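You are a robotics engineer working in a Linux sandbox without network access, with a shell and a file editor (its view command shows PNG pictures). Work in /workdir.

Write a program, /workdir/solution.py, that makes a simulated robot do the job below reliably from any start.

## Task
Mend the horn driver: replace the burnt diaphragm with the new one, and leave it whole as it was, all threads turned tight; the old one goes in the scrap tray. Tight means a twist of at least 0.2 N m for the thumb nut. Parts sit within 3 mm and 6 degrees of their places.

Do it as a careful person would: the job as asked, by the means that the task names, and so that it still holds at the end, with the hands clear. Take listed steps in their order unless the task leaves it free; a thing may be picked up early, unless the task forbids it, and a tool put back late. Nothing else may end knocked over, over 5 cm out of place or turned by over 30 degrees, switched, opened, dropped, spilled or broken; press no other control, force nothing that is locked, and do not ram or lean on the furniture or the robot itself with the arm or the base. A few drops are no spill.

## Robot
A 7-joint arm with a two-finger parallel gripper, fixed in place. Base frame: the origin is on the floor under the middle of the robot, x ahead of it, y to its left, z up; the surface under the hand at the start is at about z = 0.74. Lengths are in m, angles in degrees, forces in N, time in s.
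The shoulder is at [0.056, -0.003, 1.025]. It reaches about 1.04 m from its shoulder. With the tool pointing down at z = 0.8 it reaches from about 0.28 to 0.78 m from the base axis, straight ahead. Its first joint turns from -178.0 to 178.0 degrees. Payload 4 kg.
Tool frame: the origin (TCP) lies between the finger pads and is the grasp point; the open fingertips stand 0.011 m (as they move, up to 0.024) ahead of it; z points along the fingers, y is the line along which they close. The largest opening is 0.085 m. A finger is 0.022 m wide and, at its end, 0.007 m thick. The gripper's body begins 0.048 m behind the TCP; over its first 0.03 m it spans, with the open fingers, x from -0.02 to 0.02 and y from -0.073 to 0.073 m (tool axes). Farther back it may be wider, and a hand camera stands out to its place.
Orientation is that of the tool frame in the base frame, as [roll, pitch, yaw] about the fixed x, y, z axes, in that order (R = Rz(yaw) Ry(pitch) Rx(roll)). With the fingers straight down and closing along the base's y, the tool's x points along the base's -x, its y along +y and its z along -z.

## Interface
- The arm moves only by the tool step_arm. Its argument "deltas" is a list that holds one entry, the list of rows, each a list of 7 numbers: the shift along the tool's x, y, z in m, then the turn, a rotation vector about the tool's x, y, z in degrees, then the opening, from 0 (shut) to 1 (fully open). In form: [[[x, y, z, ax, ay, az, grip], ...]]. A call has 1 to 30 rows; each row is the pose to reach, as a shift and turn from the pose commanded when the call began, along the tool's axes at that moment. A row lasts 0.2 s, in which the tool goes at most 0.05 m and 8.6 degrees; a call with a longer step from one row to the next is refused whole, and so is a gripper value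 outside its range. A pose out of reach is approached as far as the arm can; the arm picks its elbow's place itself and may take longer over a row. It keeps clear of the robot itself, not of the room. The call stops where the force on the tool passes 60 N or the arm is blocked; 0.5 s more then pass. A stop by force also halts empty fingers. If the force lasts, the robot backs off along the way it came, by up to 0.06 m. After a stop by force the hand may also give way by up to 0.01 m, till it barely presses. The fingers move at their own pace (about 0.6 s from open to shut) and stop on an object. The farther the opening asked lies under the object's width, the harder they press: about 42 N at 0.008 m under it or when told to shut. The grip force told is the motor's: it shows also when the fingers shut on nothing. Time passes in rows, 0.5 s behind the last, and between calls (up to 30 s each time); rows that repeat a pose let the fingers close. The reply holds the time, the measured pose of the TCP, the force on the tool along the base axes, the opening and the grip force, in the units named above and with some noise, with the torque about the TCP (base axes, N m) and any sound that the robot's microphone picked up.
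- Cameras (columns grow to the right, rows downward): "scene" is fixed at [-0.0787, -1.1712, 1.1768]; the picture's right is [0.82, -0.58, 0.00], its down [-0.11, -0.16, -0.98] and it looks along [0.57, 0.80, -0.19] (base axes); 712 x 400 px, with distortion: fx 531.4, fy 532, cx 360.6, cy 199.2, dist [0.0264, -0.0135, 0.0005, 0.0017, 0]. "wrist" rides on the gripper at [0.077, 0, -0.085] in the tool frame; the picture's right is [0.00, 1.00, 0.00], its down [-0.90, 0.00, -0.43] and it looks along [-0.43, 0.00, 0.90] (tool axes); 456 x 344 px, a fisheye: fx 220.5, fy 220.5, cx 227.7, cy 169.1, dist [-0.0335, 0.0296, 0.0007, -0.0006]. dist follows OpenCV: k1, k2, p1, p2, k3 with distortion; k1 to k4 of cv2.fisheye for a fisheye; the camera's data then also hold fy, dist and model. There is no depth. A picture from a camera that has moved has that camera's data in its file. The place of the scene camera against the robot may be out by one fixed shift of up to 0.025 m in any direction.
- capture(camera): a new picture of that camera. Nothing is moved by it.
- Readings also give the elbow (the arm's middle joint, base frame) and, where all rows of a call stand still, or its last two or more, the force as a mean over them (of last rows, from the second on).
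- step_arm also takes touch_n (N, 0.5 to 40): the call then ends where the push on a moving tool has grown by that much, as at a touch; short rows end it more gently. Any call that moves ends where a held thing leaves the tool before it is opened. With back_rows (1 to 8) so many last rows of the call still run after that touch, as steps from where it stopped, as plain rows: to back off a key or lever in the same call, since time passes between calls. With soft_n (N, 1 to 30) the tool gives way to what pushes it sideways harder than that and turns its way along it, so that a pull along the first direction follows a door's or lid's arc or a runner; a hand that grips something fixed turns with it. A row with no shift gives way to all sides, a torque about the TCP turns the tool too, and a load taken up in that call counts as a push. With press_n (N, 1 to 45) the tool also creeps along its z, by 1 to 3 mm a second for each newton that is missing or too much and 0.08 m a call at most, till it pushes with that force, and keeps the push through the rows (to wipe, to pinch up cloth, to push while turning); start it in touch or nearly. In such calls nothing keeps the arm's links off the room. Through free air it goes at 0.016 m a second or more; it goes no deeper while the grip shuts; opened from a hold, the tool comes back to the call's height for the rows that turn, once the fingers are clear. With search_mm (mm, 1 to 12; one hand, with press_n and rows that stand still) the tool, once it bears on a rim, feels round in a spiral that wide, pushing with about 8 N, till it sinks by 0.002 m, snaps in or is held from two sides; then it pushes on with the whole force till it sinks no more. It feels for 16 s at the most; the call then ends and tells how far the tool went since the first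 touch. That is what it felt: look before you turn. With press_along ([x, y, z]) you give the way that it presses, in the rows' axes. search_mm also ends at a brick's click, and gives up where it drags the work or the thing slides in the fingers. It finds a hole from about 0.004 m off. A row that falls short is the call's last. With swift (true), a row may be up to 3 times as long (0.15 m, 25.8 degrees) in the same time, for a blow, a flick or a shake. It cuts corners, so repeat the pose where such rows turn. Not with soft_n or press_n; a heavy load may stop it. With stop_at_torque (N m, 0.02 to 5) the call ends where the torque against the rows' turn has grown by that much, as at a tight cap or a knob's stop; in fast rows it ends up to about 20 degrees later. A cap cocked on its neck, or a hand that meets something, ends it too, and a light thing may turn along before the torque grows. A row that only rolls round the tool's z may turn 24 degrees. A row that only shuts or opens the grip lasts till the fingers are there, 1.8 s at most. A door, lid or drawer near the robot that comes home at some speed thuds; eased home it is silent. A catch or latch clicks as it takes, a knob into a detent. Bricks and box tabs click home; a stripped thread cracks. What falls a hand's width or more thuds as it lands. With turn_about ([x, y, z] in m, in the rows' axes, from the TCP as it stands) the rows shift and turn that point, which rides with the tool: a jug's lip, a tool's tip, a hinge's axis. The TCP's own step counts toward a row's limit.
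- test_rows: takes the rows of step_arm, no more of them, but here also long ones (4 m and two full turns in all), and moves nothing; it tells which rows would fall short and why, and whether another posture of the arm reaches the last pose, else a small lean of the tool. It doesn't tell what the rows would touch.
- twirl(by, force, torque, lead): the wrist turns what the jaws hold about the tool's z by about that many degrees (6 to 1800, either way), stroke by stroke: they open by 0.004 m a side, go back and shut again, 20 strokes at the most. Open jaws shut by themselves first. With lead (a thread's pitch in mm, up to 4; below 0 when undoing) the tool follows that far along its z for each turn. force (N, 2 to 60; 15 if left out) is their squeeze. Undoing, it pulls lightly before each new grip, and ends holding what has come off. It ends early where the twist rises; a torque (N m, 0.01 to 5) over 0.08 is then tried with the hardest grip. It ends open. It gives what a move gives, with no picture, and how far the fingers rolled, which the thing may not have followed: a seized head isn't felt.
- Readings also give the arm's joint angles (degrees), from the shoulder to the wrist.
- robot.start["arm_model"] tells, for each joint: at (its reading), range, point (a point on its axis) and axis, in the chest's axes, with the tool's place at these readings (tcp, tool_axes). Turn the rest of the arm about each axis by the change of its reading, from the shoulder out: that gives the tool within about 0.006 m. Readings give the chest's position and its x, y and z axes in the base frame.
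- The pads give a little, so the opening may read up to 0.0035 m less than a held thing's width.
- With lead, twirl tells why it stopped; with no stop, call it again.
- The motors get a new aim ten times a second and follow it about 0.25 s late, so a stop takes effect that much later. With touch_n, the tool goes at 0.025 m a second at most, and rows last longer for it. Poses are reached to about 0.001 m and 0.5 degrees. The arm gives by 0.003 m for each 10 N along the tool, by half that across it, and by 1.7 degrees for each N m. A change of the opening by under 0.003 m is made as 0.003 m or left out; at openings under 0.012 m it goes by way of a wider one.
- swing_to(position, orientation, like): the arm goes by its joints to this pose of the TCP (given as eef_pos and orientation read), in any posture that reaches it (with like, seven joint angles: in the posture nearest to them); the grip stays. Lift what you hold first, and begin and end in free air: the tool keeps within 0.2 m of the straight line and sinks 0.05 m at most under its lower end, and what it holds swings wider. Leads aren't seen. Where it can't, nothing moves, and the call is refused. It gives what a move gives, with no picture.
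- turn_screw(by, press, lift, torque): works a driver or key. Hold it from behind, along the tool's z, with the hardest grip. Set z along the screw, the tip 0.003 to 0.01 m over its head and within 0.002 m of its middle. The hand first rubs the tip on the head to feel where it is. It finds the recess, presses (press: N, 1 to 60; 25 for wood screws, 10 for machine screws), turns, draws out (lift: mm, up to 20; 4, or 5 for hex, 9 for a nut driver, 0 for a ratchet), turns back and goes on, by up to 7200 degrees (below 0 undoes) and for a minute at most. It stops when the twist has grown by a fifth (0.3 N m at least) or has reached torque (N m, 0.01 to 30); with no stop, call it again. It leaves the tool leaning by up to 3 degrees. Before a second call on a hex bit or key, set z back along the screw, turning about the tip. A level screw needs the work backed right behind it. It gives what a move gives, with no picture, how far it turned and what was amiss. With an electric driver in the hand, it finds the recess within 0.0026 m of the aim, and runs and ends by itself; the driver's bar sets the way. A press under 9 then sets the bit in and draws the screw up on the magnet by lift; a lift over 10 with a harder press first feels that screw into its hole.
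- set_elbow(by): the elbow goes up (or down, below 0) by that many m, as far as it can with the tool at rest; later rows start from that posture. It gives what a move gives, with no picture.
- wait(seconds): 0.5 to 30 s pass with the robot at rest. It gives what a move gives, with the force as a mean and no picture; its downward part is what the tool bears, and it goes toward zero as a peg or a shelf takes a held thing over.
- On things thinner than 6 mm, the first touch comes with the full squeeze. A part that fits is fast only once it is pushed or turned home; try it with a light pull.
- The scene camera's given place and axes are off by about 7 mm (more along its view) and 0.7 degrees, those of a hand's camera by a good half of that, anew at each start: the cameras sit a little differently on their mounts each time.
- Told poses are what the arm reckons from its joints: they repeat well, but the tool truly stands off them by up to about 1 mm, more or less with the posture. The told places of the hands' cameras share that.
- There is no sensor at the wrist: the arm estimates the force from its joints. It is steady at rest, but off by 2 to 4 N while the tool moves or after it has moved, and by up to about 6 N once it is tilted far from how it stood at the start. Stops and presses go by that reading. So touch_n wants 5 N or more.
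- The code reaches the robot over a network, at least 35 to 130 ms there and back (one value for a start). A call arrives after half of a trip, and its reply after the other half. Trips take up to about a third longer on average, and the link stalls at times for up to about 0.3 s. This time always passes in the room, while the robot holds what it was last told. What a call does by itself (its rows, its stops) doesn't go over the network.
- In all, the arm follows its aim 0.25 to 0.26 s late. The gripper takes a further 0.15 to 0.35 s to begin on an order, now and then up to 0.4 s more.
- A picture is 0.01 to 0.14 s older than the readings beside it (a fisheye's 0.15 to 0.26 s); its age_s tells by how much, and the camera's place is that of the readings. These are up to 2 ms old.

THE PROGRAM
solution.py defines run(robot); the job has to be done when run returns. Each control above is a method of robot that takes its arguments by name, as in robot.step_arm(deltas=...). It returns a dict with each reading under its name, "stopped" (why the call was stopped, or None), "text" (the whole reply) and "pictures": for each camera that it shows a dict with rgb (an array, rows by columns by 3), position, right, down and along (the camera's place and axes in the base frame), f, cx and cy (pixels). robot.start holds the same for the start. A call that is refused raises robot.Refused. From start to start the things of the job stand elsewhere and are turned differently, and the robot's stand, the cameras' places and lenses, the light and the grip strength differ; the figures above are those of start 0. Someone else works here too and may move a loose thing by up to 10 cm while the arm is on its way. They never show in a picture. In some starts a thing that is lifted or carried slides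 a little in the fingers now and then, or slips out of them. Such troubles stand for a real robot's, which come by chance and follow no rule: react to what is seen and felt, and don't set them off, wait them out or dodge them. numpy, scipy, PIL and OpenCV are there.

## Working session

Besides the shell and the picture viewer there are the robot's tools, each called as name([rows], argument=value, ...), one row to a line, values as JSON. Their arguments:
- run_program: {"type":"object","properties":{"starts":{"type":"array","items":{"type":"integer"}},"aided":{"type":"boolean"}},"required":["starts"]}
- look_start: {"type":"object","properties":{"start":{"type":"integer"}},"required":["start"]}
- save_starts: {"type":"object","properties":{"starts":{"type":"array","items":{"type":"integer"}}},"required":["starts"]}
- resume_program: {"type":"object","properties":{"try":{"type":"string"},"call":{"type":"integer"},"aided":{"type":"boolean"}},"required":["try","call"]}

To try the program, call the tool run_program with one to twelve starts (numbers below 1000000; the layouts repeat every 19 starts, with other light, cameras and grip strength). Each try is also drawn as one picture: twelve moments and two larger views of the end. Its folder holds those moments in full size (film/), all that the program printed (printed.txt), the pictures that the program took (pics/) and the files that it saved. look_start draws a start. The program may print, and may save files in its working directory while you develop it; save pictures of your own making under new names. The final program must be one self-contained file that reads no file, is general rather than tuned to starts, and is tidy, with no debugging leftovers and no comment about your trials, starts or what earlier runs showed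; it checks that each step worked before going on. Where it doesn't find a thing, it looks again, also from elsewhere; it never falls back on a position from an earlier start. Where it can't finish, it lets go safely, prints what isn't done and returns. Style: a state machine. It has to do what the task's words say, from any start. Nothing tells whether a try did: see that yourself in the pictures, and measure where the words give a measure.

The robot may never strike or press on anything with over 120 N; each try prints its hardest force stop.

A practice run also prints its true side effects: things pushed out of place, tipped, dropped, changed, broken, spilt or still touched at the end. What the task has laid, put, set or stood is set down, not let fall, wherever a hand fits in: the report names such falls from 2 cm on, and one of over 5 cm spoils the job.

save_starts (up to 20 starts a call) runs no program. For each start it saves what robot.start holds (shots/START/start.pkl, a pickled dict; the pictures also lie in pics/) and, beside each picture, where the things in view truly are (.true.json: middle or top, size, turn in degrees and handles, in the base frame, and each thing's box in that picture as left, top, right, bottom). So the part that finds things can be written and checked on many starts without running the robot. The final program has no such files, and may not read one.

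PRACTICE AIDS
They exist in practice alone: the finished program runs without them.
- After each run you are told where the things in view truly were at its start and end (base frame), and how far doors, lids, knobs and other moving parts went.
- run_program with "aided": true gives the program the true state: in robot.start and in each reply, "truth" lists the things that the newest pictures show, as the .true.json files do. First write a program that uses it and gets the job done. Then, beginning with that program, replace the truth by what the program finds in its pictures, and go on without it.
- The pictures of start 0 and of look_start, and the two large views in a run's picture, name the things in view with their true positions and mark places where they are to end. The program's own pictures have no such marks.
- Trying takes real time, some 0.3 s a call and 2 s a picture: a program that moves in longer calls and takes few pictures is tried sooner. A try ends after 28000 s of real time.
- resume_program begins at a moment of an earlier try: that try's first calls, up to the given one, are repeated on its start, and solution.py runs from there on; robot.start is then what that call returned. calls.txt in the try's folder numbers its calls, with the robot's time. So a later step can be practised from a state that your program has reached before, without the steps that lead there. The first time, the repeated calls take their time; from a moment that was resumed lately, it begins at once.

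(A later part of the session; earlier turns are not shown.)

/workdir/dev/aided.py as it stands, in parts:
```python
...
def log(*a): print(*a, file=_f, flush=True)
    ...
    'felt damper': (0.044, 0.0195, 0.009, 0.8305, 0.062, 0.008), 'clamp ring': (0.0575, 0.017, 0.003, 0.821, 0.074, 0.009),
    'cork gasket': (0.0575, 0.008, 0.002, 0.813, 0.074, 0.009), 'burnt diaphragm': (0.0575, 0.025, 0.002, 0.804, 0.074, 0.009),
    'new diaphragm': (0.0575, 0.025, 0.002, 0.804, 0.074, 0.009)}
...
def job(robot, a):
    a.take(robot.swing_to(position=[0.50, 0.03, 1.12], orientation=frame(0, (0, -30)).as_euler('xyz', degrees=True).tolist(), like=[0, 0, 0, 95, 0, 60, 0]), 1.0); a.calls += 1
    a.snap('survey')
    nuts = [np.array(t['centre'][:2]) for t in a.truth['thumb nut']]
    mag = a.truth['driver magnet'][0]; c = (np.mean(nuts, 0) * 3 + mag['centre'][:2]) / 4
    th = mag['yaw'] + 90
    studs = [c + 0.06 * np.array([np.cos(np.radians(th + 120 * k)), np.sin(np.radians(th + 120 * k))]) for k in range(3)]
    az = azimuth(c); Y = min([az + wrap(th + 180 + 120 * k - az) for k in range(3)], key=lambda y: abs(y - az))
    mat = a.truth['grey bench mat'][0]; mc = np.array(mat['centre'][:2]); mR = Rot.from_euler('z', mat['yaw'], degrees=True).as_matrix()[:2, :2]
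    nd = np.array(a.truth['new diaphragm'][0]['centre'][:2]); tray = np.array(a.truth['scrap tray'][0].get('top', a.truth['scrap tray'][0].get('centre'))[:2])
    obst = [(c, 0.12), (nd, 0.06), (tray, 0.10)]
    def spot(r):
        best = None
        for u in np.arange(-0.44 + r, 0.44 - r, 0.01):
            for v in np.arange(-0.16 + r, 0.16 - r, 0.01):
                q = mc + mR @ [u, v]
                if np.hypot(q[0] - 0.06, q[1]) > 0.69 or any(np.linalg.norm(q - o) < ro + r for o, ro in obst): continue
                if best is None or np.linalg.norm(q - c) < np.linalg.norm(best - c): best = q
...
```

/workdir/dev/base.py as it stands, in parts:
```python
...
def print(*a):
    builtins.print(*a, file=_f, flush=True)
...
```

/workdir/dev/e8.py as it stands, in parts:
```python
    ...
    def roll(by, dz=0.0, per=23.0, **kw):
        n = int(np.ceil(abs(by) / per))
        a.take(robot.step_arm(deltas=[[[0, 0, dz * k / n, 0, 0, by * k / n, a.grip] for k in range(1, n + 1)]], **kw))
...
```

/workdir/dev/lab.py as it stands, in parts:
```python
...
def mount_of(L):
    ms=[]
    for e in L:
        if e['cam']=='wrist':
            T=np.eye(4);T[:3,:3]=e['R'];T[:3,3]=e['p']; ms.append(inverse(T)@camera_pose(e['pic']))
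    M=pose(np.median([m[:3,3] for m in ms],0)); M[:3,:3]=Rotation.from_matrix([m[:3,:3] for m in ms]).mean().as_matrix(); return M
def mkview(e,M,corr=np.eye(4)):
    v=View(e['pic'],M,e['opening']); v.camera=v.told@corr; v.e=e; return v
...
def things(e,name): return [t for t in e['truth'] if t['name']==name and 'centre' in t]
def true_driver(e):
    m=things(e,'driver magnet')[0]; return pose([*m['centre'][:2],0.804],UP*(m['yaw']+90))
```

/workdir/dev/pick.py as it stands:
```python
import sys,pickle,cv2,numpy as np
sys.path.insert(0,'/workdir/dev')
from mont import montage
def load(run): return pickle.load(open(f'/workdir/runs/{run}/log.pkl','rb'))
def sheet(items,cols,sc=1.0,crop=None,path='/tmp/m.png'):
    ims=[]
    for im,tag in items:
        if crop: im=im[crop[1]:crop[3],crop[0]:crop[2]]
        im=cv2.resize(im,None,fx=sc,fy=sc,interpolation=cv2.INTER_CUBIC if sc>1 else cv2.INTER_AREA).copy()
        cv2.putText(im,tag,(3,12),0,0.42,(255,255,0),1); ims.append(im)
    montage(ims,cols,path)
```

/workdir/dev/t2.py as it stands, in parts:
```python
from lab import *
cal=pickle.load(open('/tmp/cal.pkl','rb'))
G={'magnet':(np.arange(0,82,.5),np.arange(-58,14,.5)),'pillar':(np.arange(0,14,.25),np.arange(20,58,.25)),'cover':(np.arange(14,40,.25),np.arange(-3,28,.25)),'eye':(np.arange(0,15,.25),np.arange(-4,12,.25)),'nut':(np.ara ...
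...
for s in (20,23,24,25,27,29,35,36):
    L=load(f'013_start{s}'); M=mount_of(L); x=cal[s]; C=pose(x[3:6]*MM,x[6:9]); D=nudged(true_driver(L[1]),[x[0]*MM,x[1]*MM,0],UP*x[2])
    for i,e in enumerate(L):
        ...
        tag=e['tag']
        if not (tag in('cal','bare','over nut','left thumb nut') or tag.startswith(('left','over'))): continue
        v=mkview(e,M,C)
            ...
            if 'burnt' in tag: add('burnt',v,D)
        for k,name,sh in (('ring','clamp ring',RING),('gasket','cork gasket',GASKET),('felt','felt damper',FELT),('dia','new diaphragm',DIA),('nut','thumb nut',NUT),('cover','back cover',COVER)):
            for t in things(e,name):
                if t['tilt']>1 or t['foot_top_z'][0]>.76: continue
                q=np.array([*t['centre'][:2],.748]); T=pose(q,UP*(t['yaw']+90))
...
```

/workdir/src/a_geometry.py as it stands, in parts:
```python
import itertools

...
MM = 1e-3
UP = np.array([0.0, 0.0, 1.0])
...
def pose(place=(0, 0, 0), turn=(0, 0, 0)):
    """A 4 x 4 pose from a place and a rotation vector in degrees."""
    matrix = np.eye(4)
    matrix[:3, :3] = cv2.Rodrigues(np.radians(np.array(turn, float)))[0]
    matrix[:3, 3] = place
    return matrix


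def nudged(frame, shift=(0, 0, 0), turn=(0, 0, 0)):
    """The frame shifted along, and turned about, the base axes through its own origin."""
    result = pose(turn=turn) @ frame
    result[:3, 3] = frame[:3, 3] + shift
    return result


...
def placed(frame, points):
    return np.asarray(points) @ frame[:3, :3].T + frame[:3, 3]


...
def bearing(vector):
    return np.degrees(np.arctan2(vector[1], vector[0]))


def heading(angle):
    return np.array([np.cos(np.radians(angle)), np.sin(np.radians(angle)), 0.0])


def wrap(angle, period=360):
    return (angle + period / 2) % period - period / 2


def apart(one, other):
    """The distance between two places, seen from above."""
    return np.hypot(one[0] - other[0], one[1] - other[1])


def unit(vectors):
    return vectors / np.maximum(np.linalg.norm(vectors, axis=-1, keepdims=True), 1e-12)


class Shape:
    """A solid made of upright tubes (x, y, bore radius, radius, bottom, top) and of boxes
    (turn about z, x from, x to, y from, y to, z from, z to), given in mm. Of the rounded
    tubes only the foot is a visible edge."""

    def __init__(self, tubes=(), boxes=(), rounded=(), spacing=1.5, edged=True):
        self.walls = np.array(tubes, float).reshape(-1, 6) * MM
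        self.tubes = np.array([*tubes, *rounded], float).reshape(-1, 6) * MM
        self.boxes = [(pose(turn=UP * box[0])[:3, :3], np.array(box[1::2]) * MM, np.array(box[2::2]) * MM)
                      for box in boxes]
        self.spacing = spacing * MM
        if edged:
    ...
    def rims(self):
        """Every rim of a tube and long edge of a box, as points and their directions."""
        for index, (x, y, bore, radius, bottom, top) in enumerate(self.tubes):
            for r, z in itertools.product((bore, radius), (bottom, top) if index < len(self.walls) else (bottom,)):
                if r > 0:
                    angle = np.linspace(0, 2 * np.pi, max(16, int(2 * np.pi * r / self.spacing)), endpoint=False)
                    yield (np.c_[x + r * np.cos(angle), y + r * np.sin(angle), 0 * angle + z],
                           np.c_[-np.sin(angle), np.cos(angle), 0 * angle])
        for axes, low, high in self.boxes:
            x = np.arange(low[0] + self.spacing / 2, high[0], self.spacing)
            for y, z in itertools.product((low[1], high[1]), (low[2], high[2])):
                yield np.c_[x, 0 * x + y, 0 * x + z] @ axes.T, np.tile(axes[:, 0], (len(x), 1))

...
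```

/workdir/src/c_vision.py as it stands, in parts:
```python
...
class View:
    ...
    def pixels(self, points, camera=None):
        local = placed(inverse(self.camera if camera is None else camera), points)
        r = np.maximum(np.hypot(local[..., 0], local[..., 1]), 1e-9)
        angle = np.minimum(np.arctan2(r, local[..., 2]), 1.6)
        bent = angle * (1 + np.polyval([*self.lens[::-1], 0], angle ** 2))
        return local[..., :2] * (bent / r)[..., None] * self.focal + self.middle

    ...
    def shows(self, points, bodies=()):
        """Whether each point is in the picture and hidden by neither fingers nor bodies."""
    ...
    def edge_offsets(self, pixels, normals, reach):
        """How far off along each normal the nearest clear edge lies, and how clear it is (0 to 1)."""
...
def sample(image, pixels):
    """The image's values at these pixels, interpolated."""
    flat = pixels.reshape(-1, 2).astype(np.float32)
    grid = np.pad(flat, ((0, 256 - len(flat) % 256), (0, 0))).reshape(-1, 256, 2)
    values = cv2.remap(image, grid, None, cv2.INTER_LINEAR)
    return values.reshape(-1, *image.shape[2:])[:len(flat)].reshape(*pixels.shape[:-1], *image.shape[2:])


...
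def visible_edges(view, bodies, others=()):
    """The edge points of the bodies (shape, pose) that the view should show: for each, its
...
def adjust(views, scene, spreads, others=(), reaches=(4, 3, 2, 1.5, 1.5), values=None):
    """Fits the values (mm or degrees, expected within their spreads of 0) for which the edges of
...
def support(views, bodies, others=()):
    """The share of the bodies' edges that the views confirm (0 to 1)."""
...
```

View /tmp/m.png

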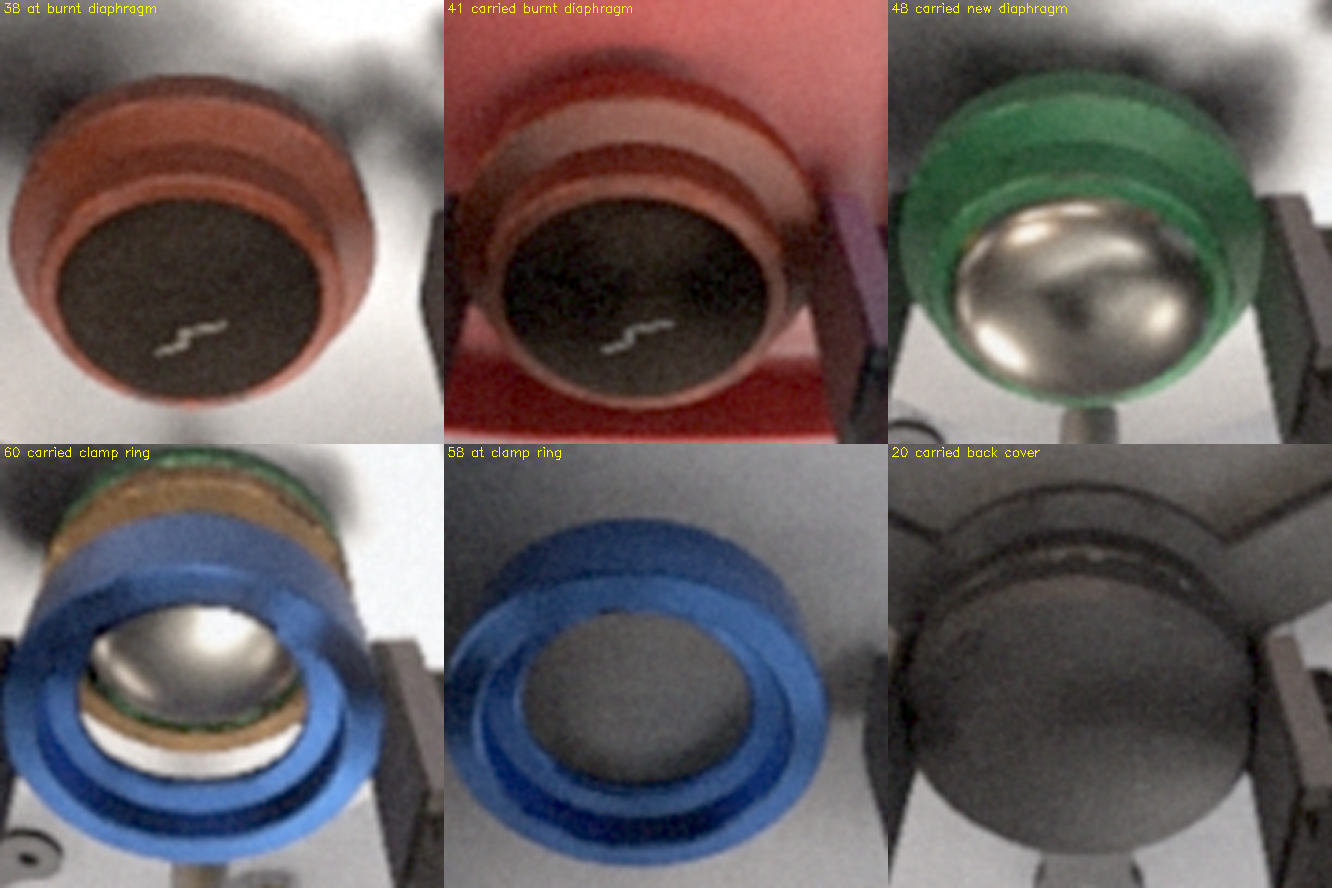

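```bash
cd /workdir && cat > src/b_parts.py <<'E'


THIRDS = (0, 120, 240)
STUDS = [60 * heading(angle)[:2] for angle in THIRDS]
MAGNET = Shape([(0, 0, 0, 71.6, -8, 0), (0, 0, 0, 75.8, -48, -8)]
               + [(*at, 0, 6, 0, 35) for at in STUDS] + [(*at, 0, 2.9, 35, 55) for at in STUDS], spacing=2)
NUT = Shape([(0, 0, 3.2, 7, 0, 18), (0, 0, 3.2, 12.6, 18, 28)], spacing=1)
COVER = Shape([(0, 0, 0, 32, 0, 6), (0, 0, 0, 27, 6, 22.3)] + [(*at, 4, 12.5, 0, 6) for at in STUDS],
              [(angle, 20, 54, -7.5, 7.5, 0, 6) for angle in THIRDS], rounded=[(0, 0, 0, 25.3, 22.3, 24)])
FELT = Shape([(0, 0, 0, 22.1, 0, 19.5)])
RING = Shape([(0, 0, 23.5, 28.8, 0, 17), (0, 0, 18.5, 23.6, 7, 9.5)])
GASKET = Shape([(0, 0, 23.3, 28.8, 0, 8)])
DIA = Shape([(0, 0, 19, 28.8, 0, 9), (0, 0, 0, 22, 9, 18)], rounded=[(0, 0, 0, 19.6, 18, 18.6)])
E
cat > dev/t3.py <<'E'
from lab import *
import collections
cal=pickle.load(open('/tmp/cal.pkl','rb'))
SH={'clamp ring':RING,'cork gasket':GASKET,'felt damper':FELT,'new diaphragm':DIA,'burnt diaphragm':DIA,'thumb nut':NUT,'back cover':COVER}
NAME={id(v):k.split()[1] for k,v in SH.items()}; NAME[id(MAGNET)]='magnet'
SEAT={'burnt diaphragm':0,'new diaphragm':0,'cork gasket':9,'clamp ring':17,'felt damper':26.5,'back cover':35}
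data=collections.defaultdict(list)
def collect(v,bodies,others=()):
    ow,pts,px,n=visible_edges(v,bodies,others)
    if not len(px): return
    off,cl=v.edge_offsets(px,n,1.75); cs=np.array([(0,0),*STUDS])*MM
    for b,(sh,T) in enumerate(bodies):
        m=ow==b; P=pts[m]; d=P[:,None,:2]-cs; r=np.linalg.norm(d,axis=2); rad=unit(np.c_[P[:,:2],0*P[:,0]]); key=[None]*len(P)
        for (x,y,ri,ro,z0,z1) in sh.tubes:
            dd=P[:,:2]-(x,y); rr=np.hypot(*dd.T)
            for R in (ri,ro):
                for i in np.flatnonzero(abs(rr-R)<2e-6):
                    z=P[i,2]; zz=round(z/MM,1) if min(abs(z-z0),abs(z-z1))<1e-6 else -99
                    key[i]=(NAME[id(sh)],'c' if x==y==0 else 's',round(R/MM,1),zz); rad[i]=[*(dd[i]/rr[i]),0]
        for i in range(len(P)):
            if key[i] is None:
                a=heading(120*np.round(bearing(P[i])/120)); rad[i]=unit(np.array([*P[i,:2],0])-a*(a@P[i])); key[i]=(NAME[id(sh)],'arm',0,round(P[i,2]/MM,1))
        sr=((v.pixels(placed(T,P+rad*1e-5))-px[m])*n[m]).sum(1)*100; sz=((v.pixels(placed(T,P+UP*1e-5))-px[m])*n[m]).sum(1)*100
        for k,a,c,o,w in zip(key,sr,sz,off[m],cl[m]): data[k].append((a,c,o,w))
for s in eval(sys.argv[1]):
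    L=load(f'013_start{s}'); M=mount_of(L); D0=true_driver(L[1]); V=[mkview(e,M) for e in L[1:6]]
    def scene(x):
        D=nudged(D0,[x[0]*MM,x[1]*MM,0],UP*x[2])
        return [(MAGNET,D),(COVER,D@pose([0,0,.035]))]+[(NUT,D@pose([*(a*MM),.041])) for a in STUDS], pose(x[3:6]*MM,x[6:9])
    oth=[(Shape([(0,0,0,28.75,0,34)]),D0)]
    x=adjust(V,scene,[5,5,3,4,4,4,.6,.6,.6],oth,(4,3,2,1.5,1.5,1.5),cal[s]); cal[s]=x; print(s,x,round(support(V,scene(x)[0],oth),2))
    B,C=scene(x); D=B[0][1]
    for v in V: collect(v,B,oth)
    for i,e in enumerate(L):
        tag=e['tag']
        if e['cam']!='wrist' or tag.split()[0] not in('bare','left','over','at','shut'): continue
        v=mkview(e,M,C); name=tag.split(' ',1)[-1]
        if apart(e['p'],D[:3,3])<.01:
            if tag=='bare' or (name in SEAT and name!='back cover' and tag.startswith(('over','left'))): collect(v,[(MAGNET,D)],[(Shape([(0,0,0,28.75,0,8 if tag=='bare' else 40)]),D)])
            if name not in SEAT: continue
            T=D@pose([0,0,SEAT[name]*MM]); oth=[(DIA,D)] if name=='cork gasket' else [(RING,D@pose([0,0,.017]))] if name=='felt damper' else []
        elif name in SH:
            ts=[t for t in things(e,name) if apart(t['centre'],e['p'])<.02 and t['tilt']<1 and t['foot_top_z'][0]<.7495]
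            if not ts: continue
            t=ts[0]; T=pose([*t['centre'][:2],.748],UP*(t['yaw']+90)); oth=[]
            if name=='back cover': T=T@pose([-.0153,0,0])
        else: continue
        sh=SH[name]; sc=lambda y:([(sh,nudged(T,[y[0]*MM,y[1]*MM,0],UP*y[2]))],None)
        y=adjust([v],sc,[.3,.3,.3 if sh is COVER else 1e-3],oth,(2,1.5)); collect(v,sc(y)[0],oth)
for k in sorted(data):
    a=np.array(data[k]); A=a[:,:2]; x=np.zeros(2)
    if len(a)<40: continue
    for it in range(8):
        w=a[:,3]/(1+((a[:,2]-A@x)/.5)**2)**2; H=(A.T*w)@A+np.eye(2)*w.sum()*.01; x=np.linalg.solve(H,(A.T*w)@a[:,2])
    print(k[0],k[1],float(k[2]),float(k[3]),'n',len(a),'d',x,'q %.2f'%(w.mean()))
pickle.dump(cal,open('/tmp/cal.pkl','wb'))
E
cd dev && time python3 t3.py "(20,23,24,25,27,29,35,36)"
```

```text
20 [-0.43 -0.06  0.29 -2.38 -2.48  4.87  0.11  0.06 -0.05] 0.66
23 [ 0.74 -0.8   0.3  -1.18 -0.47  3.79 -0.36  0.39  0.26] 0.6
24 [ 0.18  0.68  0.39  2.75  0.35 -4.95 -0.01  0.24 -0.19] 0.64
25 [ 0.34  0.35 -1.02  3.17  1.06 -4.35 -0.09 -0.11  0.27] 0.61
27 [-0.38  0.37 -0.19 -0.06 -1.33 -7.32 -0.29  0.19 -0.27] 0.67
29 [-0.1   0.1  -1.07  0.23  2.26  0.62  0.06  0.19  0.69] 0.6
35 [ 0.36  0.79 -0.68  4.98 -0.92 -2.93 -0.42  0.07  0.33] 0.63
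36 [-0.18  0.08 -0.34  4.36  0.26 -6.76 -0.27 -0.03  0.12] 0.61
cover arm 0.0 0.0 n 2919 d [ 0.39 -0.04] q 0.29
cover arm 0.0 6.0 n 6677 d [0.64 0.11] q 0.28
cover c 25.3 22.3 n 4646 d [-0.27  1.15] q 0.33
cover c 27.0 -99.0 n 2000 d [0.06 0.  ] q 0.49
cover c 27.0 6.0 n 4697 d [-0.01  0.66] q 0.44
cover c 27.0 22.3 n 11089 d [ 0.04 -0.11] q 0.39
cover c 32.0 -99.0 n 118 d [-0.18 -0.  ] q 0.43
cover c 32.0 0.0 n 3509 d [0.   0.51] q 0.40
cover c 32.0 6.0 n 5978 d [-0.21 -0.25] q 0.33
cover s 4.0 0.0 n 1024 d [-0.14  0.69] q 0.19
cover s 4.0 6.0 n 3072 d [0.03 0.18] q 0.27
cover s 12.5 -99.0 n 1270 d [-0.26  0.  ] q 0.39
cover s 12.5 0.0 n 5180 d [-0.54  0.31] q 0.30
cover s 12.5 6.0 n 10435 d [-0.1  -0.27] q 0.29
damper c 22.1 -99.0 n 1157 d [-0.04  0.  ] q 0.37
damper c 22.1 0.0 n 1618 d [-0.12  1.04] q 0.22
damper c 22.1 19.5 n 5142 d [ 0.11 -0.11] q 0.36
diaphragm c 19.6 18.0 n 2022 d [-0.06  0.76] q 0.35
diaphragm c 22.0 -99.0 n 470 d [-0.06  0.  ] q 0.23
diaphragm c 22.0 9.0 n 1898 d [0.42 0.9 ] q 0.38
diaphragm c 22.0 18.0 n 4322 d [0.06 0.11] q 0.27
diaphragm c 28.8 -99.0 n 470 d [-0.03  0.  ] q 0.38
diaphragm c 28.8 0.0 n 2283 d [-0.04  0.39] q 0.49
diaphragm c 28.8 9.0 n 4628 d [ 0.01 -0.38] q 0.35
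gasket c 23.3 0.0 n 2010 d [0.17 0.56] q 0.43
gasket c 23.3 8.0 n 5989 d [0.03 0.06] q 0.39
gasket c 28.8 -99.0 n 496 d [0.08 0.  ] q 0.41
gasket c 28.8 0.0 n 3015 d [0.17 0.33] q 0.37
gasket c 28.8 8.0 n 7195 d [ 0.15 -0.05] q 0.42
magnet c 71.6 -99.0 n 528 d [-0.12  0.  ] q 0.44
magnet c 71.6 -8.0 n 3719 d [-0.24  0.07] q 0.43
magnet c 71.6 0.0 n 20902 d [-0.07 -0.12] q 0.43
magnet c 75.8 -99.0 n 1178 d [0.44 0.  ] q 0.49
magnet c 75.8 -48.0 n 2157 d [0.16 0.03] q 0.45
magnet c 75.8 -8.0 n 14969 d [-0.12 -0.63] q 0.32
magnet s 2.9 -99.0 n 3888 d [-0.07  0.  ] q 0.30
magnet s 2.9 35.0 n 1989 d [-0.19  0.63] q 0.36
magnet s 2.9 55.0 n 3625 d [-0.16 -0.02] q 0.22
magnet s 6.0 -99.0 n 7340 d [0.1 0. ] q 0.33
magnet s 6.0 0.0 n 2181 d [-0.06  0.34] q 0.36
magnet s 6.0 35.0 n 3240 d [ 0.07 -0.1 ] q 0.27
nut c 3.2 28.0 n 4015 d [0.12 0.21] q 0.43
nut c 7.0 -99.0 n 468 d [-0.12  0.  ] q 0.16
nut c 7.0 0.0 n 3339 d [-0.18  0.75] q 0.33
nut c 12.6 -99.0 n 3435 d [ 0.02 -0.  ] q 0.33
nut c 12.6 18.0 n 7882 d [ 0.2  -0.23] q 0.33
nut c 12.6 28.0 n 15637 d [0.04 0.15] q 0.42
ring c 18.5 7.0 n 2893 d [0.1  1.26] q 0.37
ring c 18.5 9.5 n 4928 d [-0.13  0.04] q 0.48
ring c 23.5 0.0 n 742 d [0.17 0.  ] q 0.19
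ring c 23.5 17.0 n 6255 d [-0.04  0.07] q 0.38
ring c 23.6 9.5 n 1593 d [-0.47  0.78] q 0.53
ring c 28.8 -99.0 n 1280 d [0.07 0.  ] q 0.35
ring c 28.8 0.0 n 3120 d [0.11 0.39] q 0.46
ring c 28.8 17.0 n 7198 d [-0.06  0.21] q 0.45
real	1m10.190s
user	1m8.568s
sys	0m1.665s
```

```bash
cd /workdir && python3 - <<'E'
s=open('src/a_geometry.py').read()
s=s.replace("(bottom, top) if index < len(self.walls) else (bottom,)","(bottom, top) if index < len(self.walls) else (top,)").replace("tubes only the foot is a visible edge","tubes only the top rim is a visible edge")
open('src/a_geometry.py','w').write(s)
open('src/b_parts.py','w').write('''

THIRDS = (0, 120, 240)
STUDS = [60 * heading(angle)[:2] for angle in THIRDS]
MAGNET = Shape([(0, 0, 0, 71.5, -8, 0), (0, 0, 0, 75.9, -48, -8)]
               + [(*at, 0, 6, 0, 35) for at in STUDS] + [(*at, 0, 2.8, 35, 55) for at in STUDS], spacing=2)
NUT = Shape([(0, 0, 3.3, 7, 0, 18), (0, 0, 3.3, 12.65, 18, 28)], spacing=1)
COVER = Shape([(0, 0, 0, 31.9, 0, 6), (0, 0, 0, 27, 6, 22.2)] + [(*at, 4, 12.3, 0, 6) for at in STUDS],
              [(angle, 20, 54, -8.1, 8.1, 0, 6) for angle in THIRDS], rounded=[(0, 0, 0, 25, 22.2, 23.7)])
FELT = Shape([(0, 0, 0, 22.1, 0, 19.5)])
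RING = Shape([(0, 0, 23.4, 28.8, 0, 17), (0, 0, 18.4, 23.4, 8, 9.6)])
GASKET = Shape([(0, 0, 23.35, 28.9, 0, 8)])
DIA = Shape([(0, 0, 19, 28.8, 0, 9), (0, 0, 0, 22.1, 9, 18)], rounded=[(0, 0, 0, 19.55, 18, 18.8)])
''')
E
cat > dev/t4.py <<'E'
from lab import *
import collections
cal=pickle.load(open('/tmp/cal.pkl','rb'))
SH={'clamp ring':RING,'cork gasket':GASKET,'felt damper':FELT,'new diaphragm':DIA,'burnt diaphragm':DIA,'thumb nut':NUT,'back cover':COVER}
SPOT={'clamp ring':(26,17),'cork gasket':(26,8),'felt damper':(12,19.5),'new diaphragm':(25.5,9),'burnt diaphragm':(25.5,9),'thumb nut':(8,28),'back cover':(15,24)}
S=collections.defaultdict(list); rng=np.random.default_rng(0)
for s in (19,20,23,24,25,27,29,33,35,36,37):
    L=load(f'013_start{s}'); M=mount_of(L); x=cal[s]; C=pose(x[3:6]*MM,x[6:9]); mat=things(L[0],'grey bench mat')[0]; TM=pose([*mat['centre'][:2],.748],UP*mat['yaw']); rows=[]
    for i,e in enumerate(L):
        if e['cam']!='wrist' or e['tag'].split()[0] not in('survey','cal','left','over','lost','bare','tight'): continue
        v=mkview(e,M,C); im=cv2.GaussianBlur(v.rgb.astype(np.float32),(0,0),.7)
        def col(P,b=()): return sample(im,v.pixels(P[v.shows(P,b)]))
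        D=true_driver(L[1]); drv=[(Shape([(0,0,0,80,-56,70)],edged=False),D)]
        m=col(placed(TM,np.c_[rng.uniform(-.42,.42,600),rng.uniform(-.15,.15,600),np.zeros(600)]),drv)
        if len(m)<100: continue
        g=np.median(m,0); rows.append(g)
        def put(k,c):
            if len(c): S[k].append(np.c_[np.log((c+6)/(g+6)),np.full(len(c),s),c.max(1)])
        put('mat',m[:40]); put('table',col(placed(TM,np.c_[rng.uniform(-.3,.3,40),rng.uniform(-.26,-.17,40),np.full(40,-.008)]),drv))
        a=np.linspace(0,6.28,16)
        for n,(r,z) in SPOT.items():
            for t in things(e,n):
                if t['tilt']>2 or (t['foot_top_z'][0]>.76 and n not in('thumb nut','back cover')): continue
                T=pose([*t['centre'][:2],t['foot_top_z'][0]],UP*(t['yaw']+90))
                if n=='back cover': T=T@pose([-.0153,0,0])
                if np.linalg.norm(T[:3,3]-v.eye)<.36: put(n,col(placed(T,np.c_[r*np.cos(a),r*np.sin(a),0*a+z+.3]*MM),[(SH[n],T)]+(drv if T[2,3]<.8 else [])))
        for t in e['truth']:
            if t['name']=='scrap tray' and 'top' in t: put('tray',col(np.array(t['top'])+np.c_[rng.uniform(-.05,.05,(20,2)),np.zeros(20)],drv))
            if t['name']=='yellow duster' and 'centre' in t: put('duster',col(np.array(t['centre'])+np.c_[rng.uniform(-.02,.02,(10,2)),np.zeros(10)],drv))
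    rows=np.array(rows); print(s,'mat',np.median(rows,0),'G range',rows[:,1].min().round(),rows[:,1].max().round(),'chroma sd',np.log(rows[:,[0,2]]/rows[:,[1]]).std(0).round(3)*100)
im=np.zeros((700,1100,3),np.uint8); cols=dict(zip(['clamp ring','cork gasket','felt damper','new diaphragm','burnt diaphragm','thumb nut','back cover','mat','table','tray','duster'],[(60,120,255),(255,130,0),(255,255,255),(0,255,0),(255,0,255),(255,255,0),(0,255,255),(130,130,130),(160,100,60),(255,0,0),(100,160,0)]))
for k,v in S.items():
    a=np.vstack(v); c=np.exp(a[:,:3]); mx=c.max(1); sat=1-c.min(1)/mx; hue=np.degrees(np.arctan2(np.sqrt(3)*(c[:,1]-c[:,2]),2*c[:,0]-c[:,1]-c[:,2])); hue=(hue+60)%360-60
    q=lambda x:np.percentile(x,[3,15,50,85,97]); print(f'{k:16s} hue',q(hue).round(),'sat',q(sat),'val',q(mx))
    for h,t in list(zip(hue,sat))[::max(1,len(hue)//2500)]: cv2.circle(im,(int((h+60)*3.05) if 0 else int(np.interp(h,[-60,-20,80,300],[0,60,760,1100])),int(690-t*690)),1,cols[k],-1)
cv2.imwrite('/tmp/m.png',im[...,::-1])
E
cd dev && time python3 t4.py
```

```text
19 mat [172.49 165.25 159.65] G range 106.0 178.0 chroma sd [7.6 1.6]
20 mat [164.68 153.57 155.05] G range 99.0 184.0 chroma sd [7.5 2.8]
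23 mat [148.26 137.75 140.16] G range 70.0 157.0 chroma sd [9.7 2.5]
24 mat [177.84 171.89 170.04] G range 140.0 196.0 chroma sd [3.2 1. ]
25 mat [196.17 195.07 203.77] G range 124.0 219.0 chroma sd [7.2 1. ]
27 mat [165.03 173.47 185.74] G range 140.0 197.0 chroma sd [1.2 0.7]
29 mat [153.68 154.84 150.34] G range 92.0 183.0 chroma sd [9.5 2.1]
33 mat [211.47 201.89 207.2 ] G range 189.0 215.0 chroma sd [0.5 0.8]
35 mat [149.05 144.82 146.04] G range 114.0 165.0 chroma sd [1.5 1.3]
36 mat [166.17 153.76 148.86] G range 111.0 178.0 chroma sd [4.5 0.8]
37 mat [190.34 180.25 176.95] G range 172.0 196.0 chroma sd [1.  0.6]
mat              hue [ -7.  20. 161. 219. 256.] sat [0.   0.01 0.02 0.11 0.68] val [0.58 0.87 1.01 1.1  1.4 ]
table            hue [ 44.  48.  55.  88. 167.] sat [0.04 0.04 0.06 0.07 0.18] val [0.99 1.05 1.11 1.22 1.41]
tray             hue [ 2.  3.  3. 11. 29.] sat [0.14 0.43 0.64 0.71 0.75] val [0.38 0.84 1.32 1.49 1.65]
thumb nut        hue [ 39.  41.  43.  61. 164.] sat [0.05 0.35 0.69 0.74 0.76] val [0.58 0.85 1.2  1.48 1.61]
back cover       hue [ -8.  21.  37.  55. 118.] sat [0.01 0.02 0.04 0.06 0.07] val [0.37 0.46 0.57 0.73 0.87]
new diaphragm    hue [125. 129. 134. 142. 152.] sat [0.19 0.3  0.39 0.5  0.59] val [0.44 0.83 0.98 1.17 1.39]
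felt damper      hue [ 36.  43.  63.  91. 172.] sat [0.03 0.05 0.1  0.16 0.21] val [1.1  1.26 1.47 1.57 1.63]
clamp ring       hue [198. 210. 217. 219. 221.] sat [0.25 0.45 0.6  0.66 0.72] val [0.77 0.85 1.17 1.46 1.7 ]
cork gasket      hue [31. 33. 40. 61. 93.] sat [0.2  0.32 0.41 0.51 0.55] val [0.88 1.11 1.3  1.48 1.62]
burnt diaphragm  hue [ 7. 10. 11. 15. 24.] sat [0.35 0.43 0.59 0.65 0.69] val [0.65 0.84 1.   1.13 1.24]
duster           hue [46. 47. 48. 50. 53.] sat [0.6  0.65 0.71 0.73 0.74] val [1.03 1.12 1.26 1.37 1.53]
real	0m39.029s
user	0m38.391s
sys	0m0.982s
```

View /tmp/m.png

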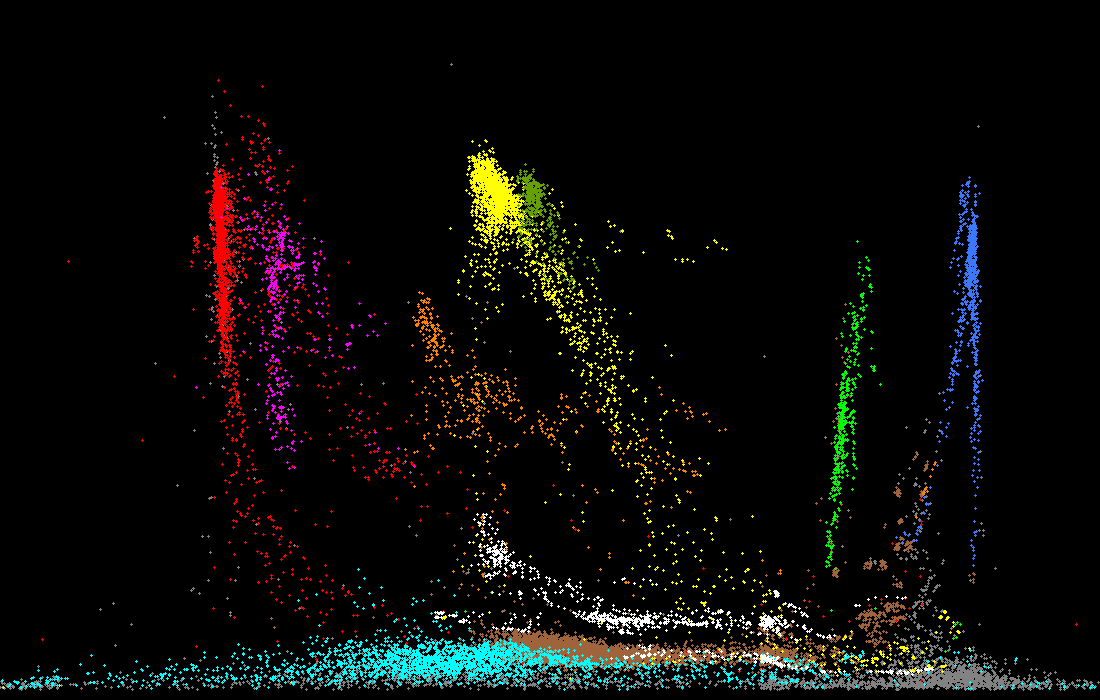

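```bash
cd /workdir && cat > src/b_parts.py <<'E'


# ---------------------------------------------------------------- the things of the job

THIRDS = (0, 120, 240)
STUDS = [60 * heading(angle)[:2] for angle in THIRDS]
MAGNET = Shape([(0, 0, 0, 71.5, -8, 0), (0, 0, 0, 75.9, -48, -8)]
               + [(*at, 0, 6, 0, 35) for at in STUDS] + [(*at, 0, 2.8, 35, 55) for at in STUDS], spacing=2)
MAGNET_HEIGHT = 56 * MM
THREAD_LENGTH, PITCH = 6 * MM, 1 * MM
MAT_HALF, MAT_HEIGHT = np.array([0.44, 0.16]), 8 * MM
TRAY = Shape(boxes=[(turn, -long - 3, long + 3, wide, wide + 3, 0, 25)
                    for turn, long, wide in ((0, 61, 56), (90, 56, 61), (180, 61, 56), (270, 56, 61))], spacing=3)
TRAY_FLOOR = 4 * MM
TRAY_COLOUR = (350, 368, 0.35, 1)


@dataclass(frozen=True, eq=False)
class Kind:
    """What a part looks like and how it is handled. Sizes are in mm, heights over its foot."""
    name: str
    shape: Shape
    height: float
    radius: float
    rim: tuple                # radius and height of its plainest circle
    colour: tuple             # hue from, hue to, saturation from, saturation to
    bands: tuple              # width, bottom and top of each place to hold it by, the usual one first
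    tips: float               # height of the fingertips in the usual hold
    lead_in: float            # how far over its seat it first meets what guides it
    shade: int = 0            # a grey part is lighter (1) or darker (-1) than the bench
    reversible: bool = False  # both faces are alike
    side_tilt: float = 88     # the tilt at which it is let go to lie on its side


DIAPHRAGM = Shape([(0, 0, 19, 28.8, 0, 9), (0, 0, 0, 22.1, 9, 18)], rounded=[(0, 0, 0, 19.55, 18, 18.8)])
BURNT = Kind('burnt diaphragm', DIAPHRAGM, 25, 29, (28.8, 9), (6, 26, 0.25, 1), ((57.5, 0, 9),), 2, 8)
NEW = Kind('new diaphragm', DIAPHRAGM, 25, 29, (28.8, 9), (105, 170, 0.14, 1), ((57.5, 0, 9),), 2, 8)
GASKET = Kind('cork gasket', Shape([(0, 0, 23.35, 28.9, 0, 8)]),
              8, 29, (28.9, 8), (22, 70, 0.2, 0.7), ((57.5, 0, 8),), 2, 14, reversible=True)
RING = Kind('clamp ring', Shape([(0, 0, 23.4, 28.8, 0, 17), (0, 0, 18.4, 23.4, 8, 9.6)]),
            17, 29, (28.8, 17), (192, 235, 0.3, 1), ((57.5, 0, 17),), 3, 8)
FELT = Kind('felt damper', Shape([(0, 0, 0, 22.1, 0, 19.5)]),
            19.5, 22, (22.1, 19.5), (0, 360, 0, 0.36), ((44, 0, 19.5),), 9, 8, shade=1, reversible=True)
COVER = Kind('back cover',
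             Shape([(0, 0, 0, 31.9, 0, 6), (0, 0, 0, 27, 6, 22.2)] + [(*at, 4, 12.3, 0, 6) for at in STUDS],
                   [(angle, 20, 54, -8.1, 8.1, 0, 6) for angle in THIRDS], [(0, 0, 0, 25, 22.2, 23.7)]),
             24, 73, (27, 22.2), (0, 360, 0, 0.25), ((54, 6, 22),), 8, 20, shade=-1)
NUT = Kind('thumb nut', Shape([(0, 0, 3.3, 7, 0, 18), (0, 0, 3.3, 12.65, 18, 28)], spacing=1),
           28, 13, (12.65, 28), (30, 68, 0.3, 1), ((25, 18, 28), (14, 0, 17)), 9, 8, side_tilt=84)
SEAT_HEIGHTS = {BURNT: 0, NEW: 0, GASKET: 9, RING: 17, FELT: 26.5, COVER: 35, NUT: 41}


def seat_of(kind, stud=(0, 0)):
    """A part's pose in the assembled driver, from the middle of the magnet's top."""
    return pose(np.array([*stud, SEAT_HEIGHTS[kind]]) * MM)
E
sed -i 's/^import itertools$/import itertools\nfrom dataclasses import dataclass/' src/a_geometry.py
cat > src/d_chart.py <<'E'


# ---------------------------------------------------------------- the bench from above

CELL = 2 * MM
CHART = np.stack(np.meshgrid(np.arange(0.2, 1.0, CELL), np.arange(-0.7, 0.75, CELL), [0.0], indexing='ij'), -1)[:, :, 0]


def cell_of(points):
    """Places as pixels of the chart."""
    return (np.asarray(points)[..., 1::-1] - CHART[0, 0, 1::-1]) / CELL


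def chart_of(view, image, height, bodies=()):
    """An image of the view laid out on the level at this height, and where that is seen."""
    points = CHART + UP * height
    seen = view.shows(points[::2, ::2].reshape(-1, 3), bodies).reshape(points[::2, ::2].shape[:2])
    seen = cv2.resize(seen.astype(np.float32), points.shape[1::-1]) > 0.99
    return sample(image, view.pixels(points)), seen


def blur(image, sigma):
    return cv2.GaussianBlur(image.astype(np.float32), (0, 0), sigma)


def bench_grey(view, height):
    """The bench's colour in this view, which is taken as grey."""
    colours, seen = chart_of(view, view.rgb, height)
    colours = colours[seen & (np.hypot(CHART[..., 0] - 0.58, CHART[..., 1] / 2) < 0.2)]
    return np.median(colours[colours.mean(1) >= np.percentile(colours.mean(1), 30)], 0) + 1


def hsv_of(rgb, grey):
    return cv2.cvtColor(((rgb + 6.0) / (grey + 6.0)).astype(np.float32), cv2.COLOR_RGB2HSV)


def coloured(hsv, colour):
    first, last, least, most = colour
    return ((hsv[..., 0] - first) % 360 <= last - first) & (hsv[..., 1] >= least) & (hsv[..., 1] <= most)


def likeness(view, kind, grey):
    """Which pixels have the part's colour."""
    hsv = hsv_of(blur(view.rgb, 0.6), grey)
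    around = cv2.medianBlur(np.clip(hsv[::2, ::2, 2] * 100, 1, 255).astype(np.uint8), 75)
    lightness = hsv[..., 2] * 100 / cv2.resize(around, hsv.shape[1::-1])
    shade = {0: hsv[..., 2] > 0.15, 1: lightness > 1.13, -1: lightness < 0.78}[kind.shade]
    return (coloured(hsv, kind.colour) & shade).astype(np.float32)


def circle_chart(view, radius, height):
    """For each cell, how much of a level circle about it lies on edges (0 to 1)."""
    colours, seen = chart_of(view, view.rgb.astype(np.float32), height)
    level = blur(colours.mean(2), 3)[..., None] + 25
    dx, dy = (cv2.Sobel(colours, cv2.CV_32F, *order, scale=0.125) / level for order in ((1, 0), (0, 1)))
    strength = (dx * dx + dy * dy).mean(2)
    scale = seen / (strength + 0.025 ** 2)
    half = int(radius / CELL) + 3
    y, x = np.mgrid[-half:half + 1, -half:half + 1]
    ring = np.exp(-(np.hypot(x, y) - radius / CELL) ** 2)
    angle = 2 * np.arctan2(y, x)
    return sum(cv2.filter2D(slope.mean(2) * scale, -1, ring * wave / ring.sum()) for slope, wave in (
        (dx * dx - dy * dy, np.cos(angle)), (2 * dx * dy, np.sin(angle)))).clip(0).astype(np.float32)


def part_chart(view, kind, floor, grey):
    """For each cell, how likely the part lies there, on a floor at this height."""
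    radius, height = np.array(kind.rim) * MM
    tint, seen = chart_of(view, likeness(view, kind, grey), floor + height * 0.8)
    patch = np.clip(2.5 * (blur(tint * seen, 0.75 * radius / CELL) - blur(tint * seen, 2 * radius / CELL)), 0, 0.6)
    circle = cv2.dilate(circle_chart(view, radius, floor + height), None)
    if kind.shade:
        return blur(circle * patch * 2, 1)
    return blur(patch * (0.6 + circle) + 0.4 * circle * (kind is NUT), 1)


def peaks(chart, least, gap):
    """The places of the chart's peaks, the highest first."""
    tops = (chart >= least) & (chart == cv2.dilate(chart, np.ones((2 * int(gap / CELL) + 1,) * 2)))
    return CHART[tops][np.argsort(-chart[tops])]


def spot_driver(view, top, grey):
    """The rough pose of the assembled driver, whose magnet's top is at about this height."""
    nuts = cv2.dilate(part_chart(view, NUT, top + SEAT_HEIGHTS[NUT] * MM, grey), None)
    body = sum(cv2.dilate(circle_chart(view, radius * MM, top + height * MM), None, iterations=2)
               for radius, height in ((COVER.rim[0], SEAT_HEIGHTS[COVER] + COVER.rim[1]), (73, 0)))
    best = 0, None
    for yaw in range(0, 120, 3):
        chart = body * np.prod([sample(nuts, cell_of(CHART + 0.06 * heading(yaw + third))) + 0.05
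                                for third in THIRDS], 0) ** (1 / 3)
        if chart.max() > best[0]:
            best = chart.max(), pose(CHART.reshape(-1, 3)[chart.argmax()] + UP * top, UP * yaw)
    return best


def spot_tray(view, floor, grey):
    """The rough pose of the red tray, or None."""
    red, seen = chart_of(view, coloured(hsv_of(blur(view.rgb, 0.6), grey), TRAY_COLOUR).astype(np.float32), floor + 0.02)
    red = cv2.morphologyEx(((red > 0.5) & seen).astype(np.uint8), cv2.MORPH_CLOSE, np.ones((9, 9)))
    for outline in sorted(cv2.findContours(red, cv2.RETR_EXTERNAL, cv2.CHAIN_APPROX_NONE)[0], key=len, reverse=True):
        corners = cv2.boxPoints(cv2.minAreaRect(outline))[:, ::-1] * CELL + CHART[0, 0, :2]
        sides = sorted(np.diff(corners[:3], axis=0), key=np.linalg.norm)
        if np.linalg.norm(sides[0]) > 0.09 and np.linalg.norm(sides[1]) < 0.17:
            return pose([*corners.mean(0), floor], UP * bearing(sides[1]))
    return None


def merged_chart(views, height, grey, bodies):
    """The bench's colours from several views, as hue, saturation and value, and where they are known."""
    total, weight = 0, 0
    for view in views:
        colours, seen = chart_of(view, view.rgb.astype(np.float32), height, bodies)
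        share = np.minimum(cv2.distanceTransform(seen.astype(np.uint8), cv2.DIST_L2, 3), 40)
        total, weight = total + colours * share[..., None], weight + share
    return total / np.maximum(weight, 1e-6)[..., None], weight > 0


def spot_mat(colours, plain, inside):
    """The pose of the mat, which is bluer than the table, and how clearly its border shows."""
    blueness = np.log((colours[..., 2] + 6) / (colours[..., :2].mean(2) + 6))
    share = blur(plain, 1.5)
    blueness = blur(blueness * plain, 1.5) / np.maximum(share, 1e-3)
    known = np.dstack([blueness, share > 0.7]).astype(np.float32)
    border = [(MAT_HALF * np.roll((side, along), axis), np.roll((side, 0), axis)) for axis in (0, 1) for side in (-1, 1)
              for along in np.linspace(-0.95, 0.95, int(MAT_HALF[1 - axis] / 0.01))]
    border, outward = (np.array(group) @ (1, 1j) for group in zip(*border))

    def merits(middles, yaw, gap):
        ends = [middles[:, None] + (border + side * gap * outward) * np.exp(1j * np.radians(yaw)) for side in (-1, 1)]
        inner, outer = (sample(known, cell_of(np.stack([end.real, end.imag], -1))) for end in ends)
        return (np.clip(inner[..., 0] - outer[..., 0], -0.05, 0.05) * inner[..., 1] * outer[..., 1]).mean(1)

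    middle, yaw = complex(*inside[:2]), 90.0
    for spans, step, turns, gap in ((MAT_HALF, 0.012, np.arange(-90, 90, 2.5), 0.014),
                                    ((0.03, 0.016), 0.004, np.arange(-3, 3.1, 0.6), 0.007),
                                    ((0.008, 0.005), 0.001, np.arange(-0.8, 0.9, 0.2), 0.003)):
        shifts = np.add.outer(np.arange(-spans[0], spans[0], step), 1j * np.arange(-spans[1], spans[1], step)).ravel()
        trials = [(middle + shifts * np.exp(1j * np.radians(yaw + turn)), yaw + turn) for turn in turns]
        scores = np.array([merits(*trial, gap) for trial in trials])
        turn, shift = np.unravel_index(scores.argmax(), scores.shape)
        middle, yaw = trials[turn][0][shift], trials[turn][1]
    return scores.max(), pose([middle.real, middle.imag, inside[2]], UP * yaw)
E
cat > dev/t5.py <<'E'
from lab import *
cal=pickle.load(open('/tmp/cal.pkl','rb')); it=[]
runs=[f'013_start{s}' for s in (19,20,21,23,24,25,27,29,33,35,36,37)]+[f'012_start{s}' for s in (3,13)]
for run in runs:
    L=load(run); M=mount_of(L); e=L[0]; v=mkview(e,M); t0=time.time(); grey=bench_grey(v,.748)
    sc,D=spot_driver(v,.804,grey); D0=true_driver(e); t1=time.time()
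    pc=part_chart(v,NEW,.748,grey); pk=peaks(pc,.12,.03); nd=things(e,'new diaphragm')[0]['centre']
    T=spot_tray(v,.748,grey); tt=[t for x in L for t in x['truth'] if t['name']=='scrap tray' and 'top' in t][0]
    col,seen=merged_chart([v],.748,grey,[(Shape([(0,0,0,82,-56,72)],edged=False),D)]); hsv=hsv_of(blur(col,.8),grey)
    plain=seen&(hsv[...,1]<.14)&(hsv[...,2]>.5)&(hsv[...,2]<1.4)
    ms,TM=spot_mat(col,plain,np.array([*D[:2,3],.748])); mat=[t for x in L for t in things(x,'grey bench mat')][0]
    print(run[4:],'drv %.2f'%sc,(D[:2,3]-D0[:2,3])*1e3,round(wrap(bearing(D[:,0])-bearing(D0[:,0]),120)),'new %.2f'%pc.max(),len(pk),(pk[0,:2]-nd[:2])*1e3,'tray',None if T is None else ((T[:2,3]-tt['top'][:2])*1e3).round(),None if T is None else round(wrap(bearing(T[:,0])-tt['yaw'],180)),'mat %.3f'%ms,(TM[:2,3]-mat['centre'][:2])*1e3,round(wrap(bearing(TM[:,0])-mat['yaw'],180),1),'t',round(t1-t0,1),round(time.time()-t1,1))
    im=col.clip(0,255).astype(np.uint8); im[~plain]=im[~plain]*.6+(60,0,60)
    cv2.polylines(im,[cell_of(placed(TM,np.c_[MAT_HALF*[(1,1),(1,-1),(-1,-1),(-1,1)],np.zeros(4)])).astype(np.int32)],True,(0,255,0),1)
    it.append((im[::-1,::-1].copy(),run))
sheet([it[i] for i in (0,2,3,6,8,11)],3,.62)
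E
cd dev && python3 t5.py
```

```text
start19 drv 1.26 [-1.  1.] -2 new 0.85 1 [2. 4.] tray [1. 1.] 0 mat 0.029 [ 1. -1.] 0.2 t 2.3 3.5
start20 drv 1.34 [-3. -3.] 0 new 0.82 1 [-2. -2.] tray [-1. -6.] 0 mat 0.028 [-2. -5.] 0.0 t 2.5 3.0
start21 drv 1.49 [1. 0.] 0 new 0.74 1 [-1. -1.] tray [ 1. -7.] 0 mat 0.025 [ 1.01 -9.  ] 0.2 t 2.3 2.5
start23 drv 1.54 [4. 4.] 1 new 0.79 1 [5. 2.] tray [ 8. -1.] 0 mat 0.027 [ 6.04 -0.03] 0.4 t 2.3 2.3
start24 drv 1.65 [0. 3.] 1 new 0.22 1 [ 8. 12.] tray [4. 7.] 0 mat 0.026 [2.01 0.91] 0.4 t 2.2 2.4
start25 drv 1.49 [1. 4.] 0 new 0.64 1 [ 8. 10.] tray [1. 8.] 0 mat 0.024 [2.99 2.99] -0.2 t 2.2 2.4
start27 drv 0.79 [ 2. -1.] 1 new 0.69 1 [5. 4.] tray [1. 5.] 1 mat 0.022 [1.87 4.5 ] 0.3 t 2.4 2.4
start29 drv 1.61 [5. 6.] 0 new 0.61 1 [6. 5.] tray [4. 4.] 0 mat 0.023 [3.95 7.99] -0.2 t 2.2 2.6
start33 drv 1.49 [-1.  5.] 2 new 0.83 1 [ 1. 10.] tray [ 0. 12.] 0 mat 0.022 [1.05 7.04] 0.6 t 2.2 2.6
start35 drv 1.73 [1. 6.] -1 new 0.84 1 [6. 9.] tray [2. 9.] 0 mat 0.025 [3.01 9.01] -0.2 t 2.2 2.4
start36 drv 1.01 [4. 6.] -1 new 0.64 1 [ 8. 13.] tray [-1. 13.] 0 mat 0.025 [1.94 6.03] -0.6 t 2.3 2.7
start37 drv 1.15 [0. 1.] 0 new 0.51 1 [4. 7.] tray [3. 2.] 0 mat 0.023 [1.04 1.93] -0.2 t 2.5 2.4Traceback (most recent call last):
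  File "/workdir/dev/t5.py", line 5, in <module>
    L=load(run); M=mount_of(L); e=L[0]; v=mkview(e,M); t0=time.time(); grey=bench_grey(v,.748)
                                          ~~~~~~^^^^^
  File "/workdir/dev/lab.py", line 14, in mkview
    v=View(e['pic'],M,e['opening']); v.camera=v.told@corr; v.e=e; return v
  File "c_vision.py", line 16, in __init__
    _,_,px,n=visible_edges(v,bodies,others)
                                   ^^^^^^^^
  File "a_geometry.py", line 177, in finger_boxes
  File "a_geometry.py", line 173, in fingertip
TypeError: unsupported operand type(s) for /: 'NoneType' and 'float'
```

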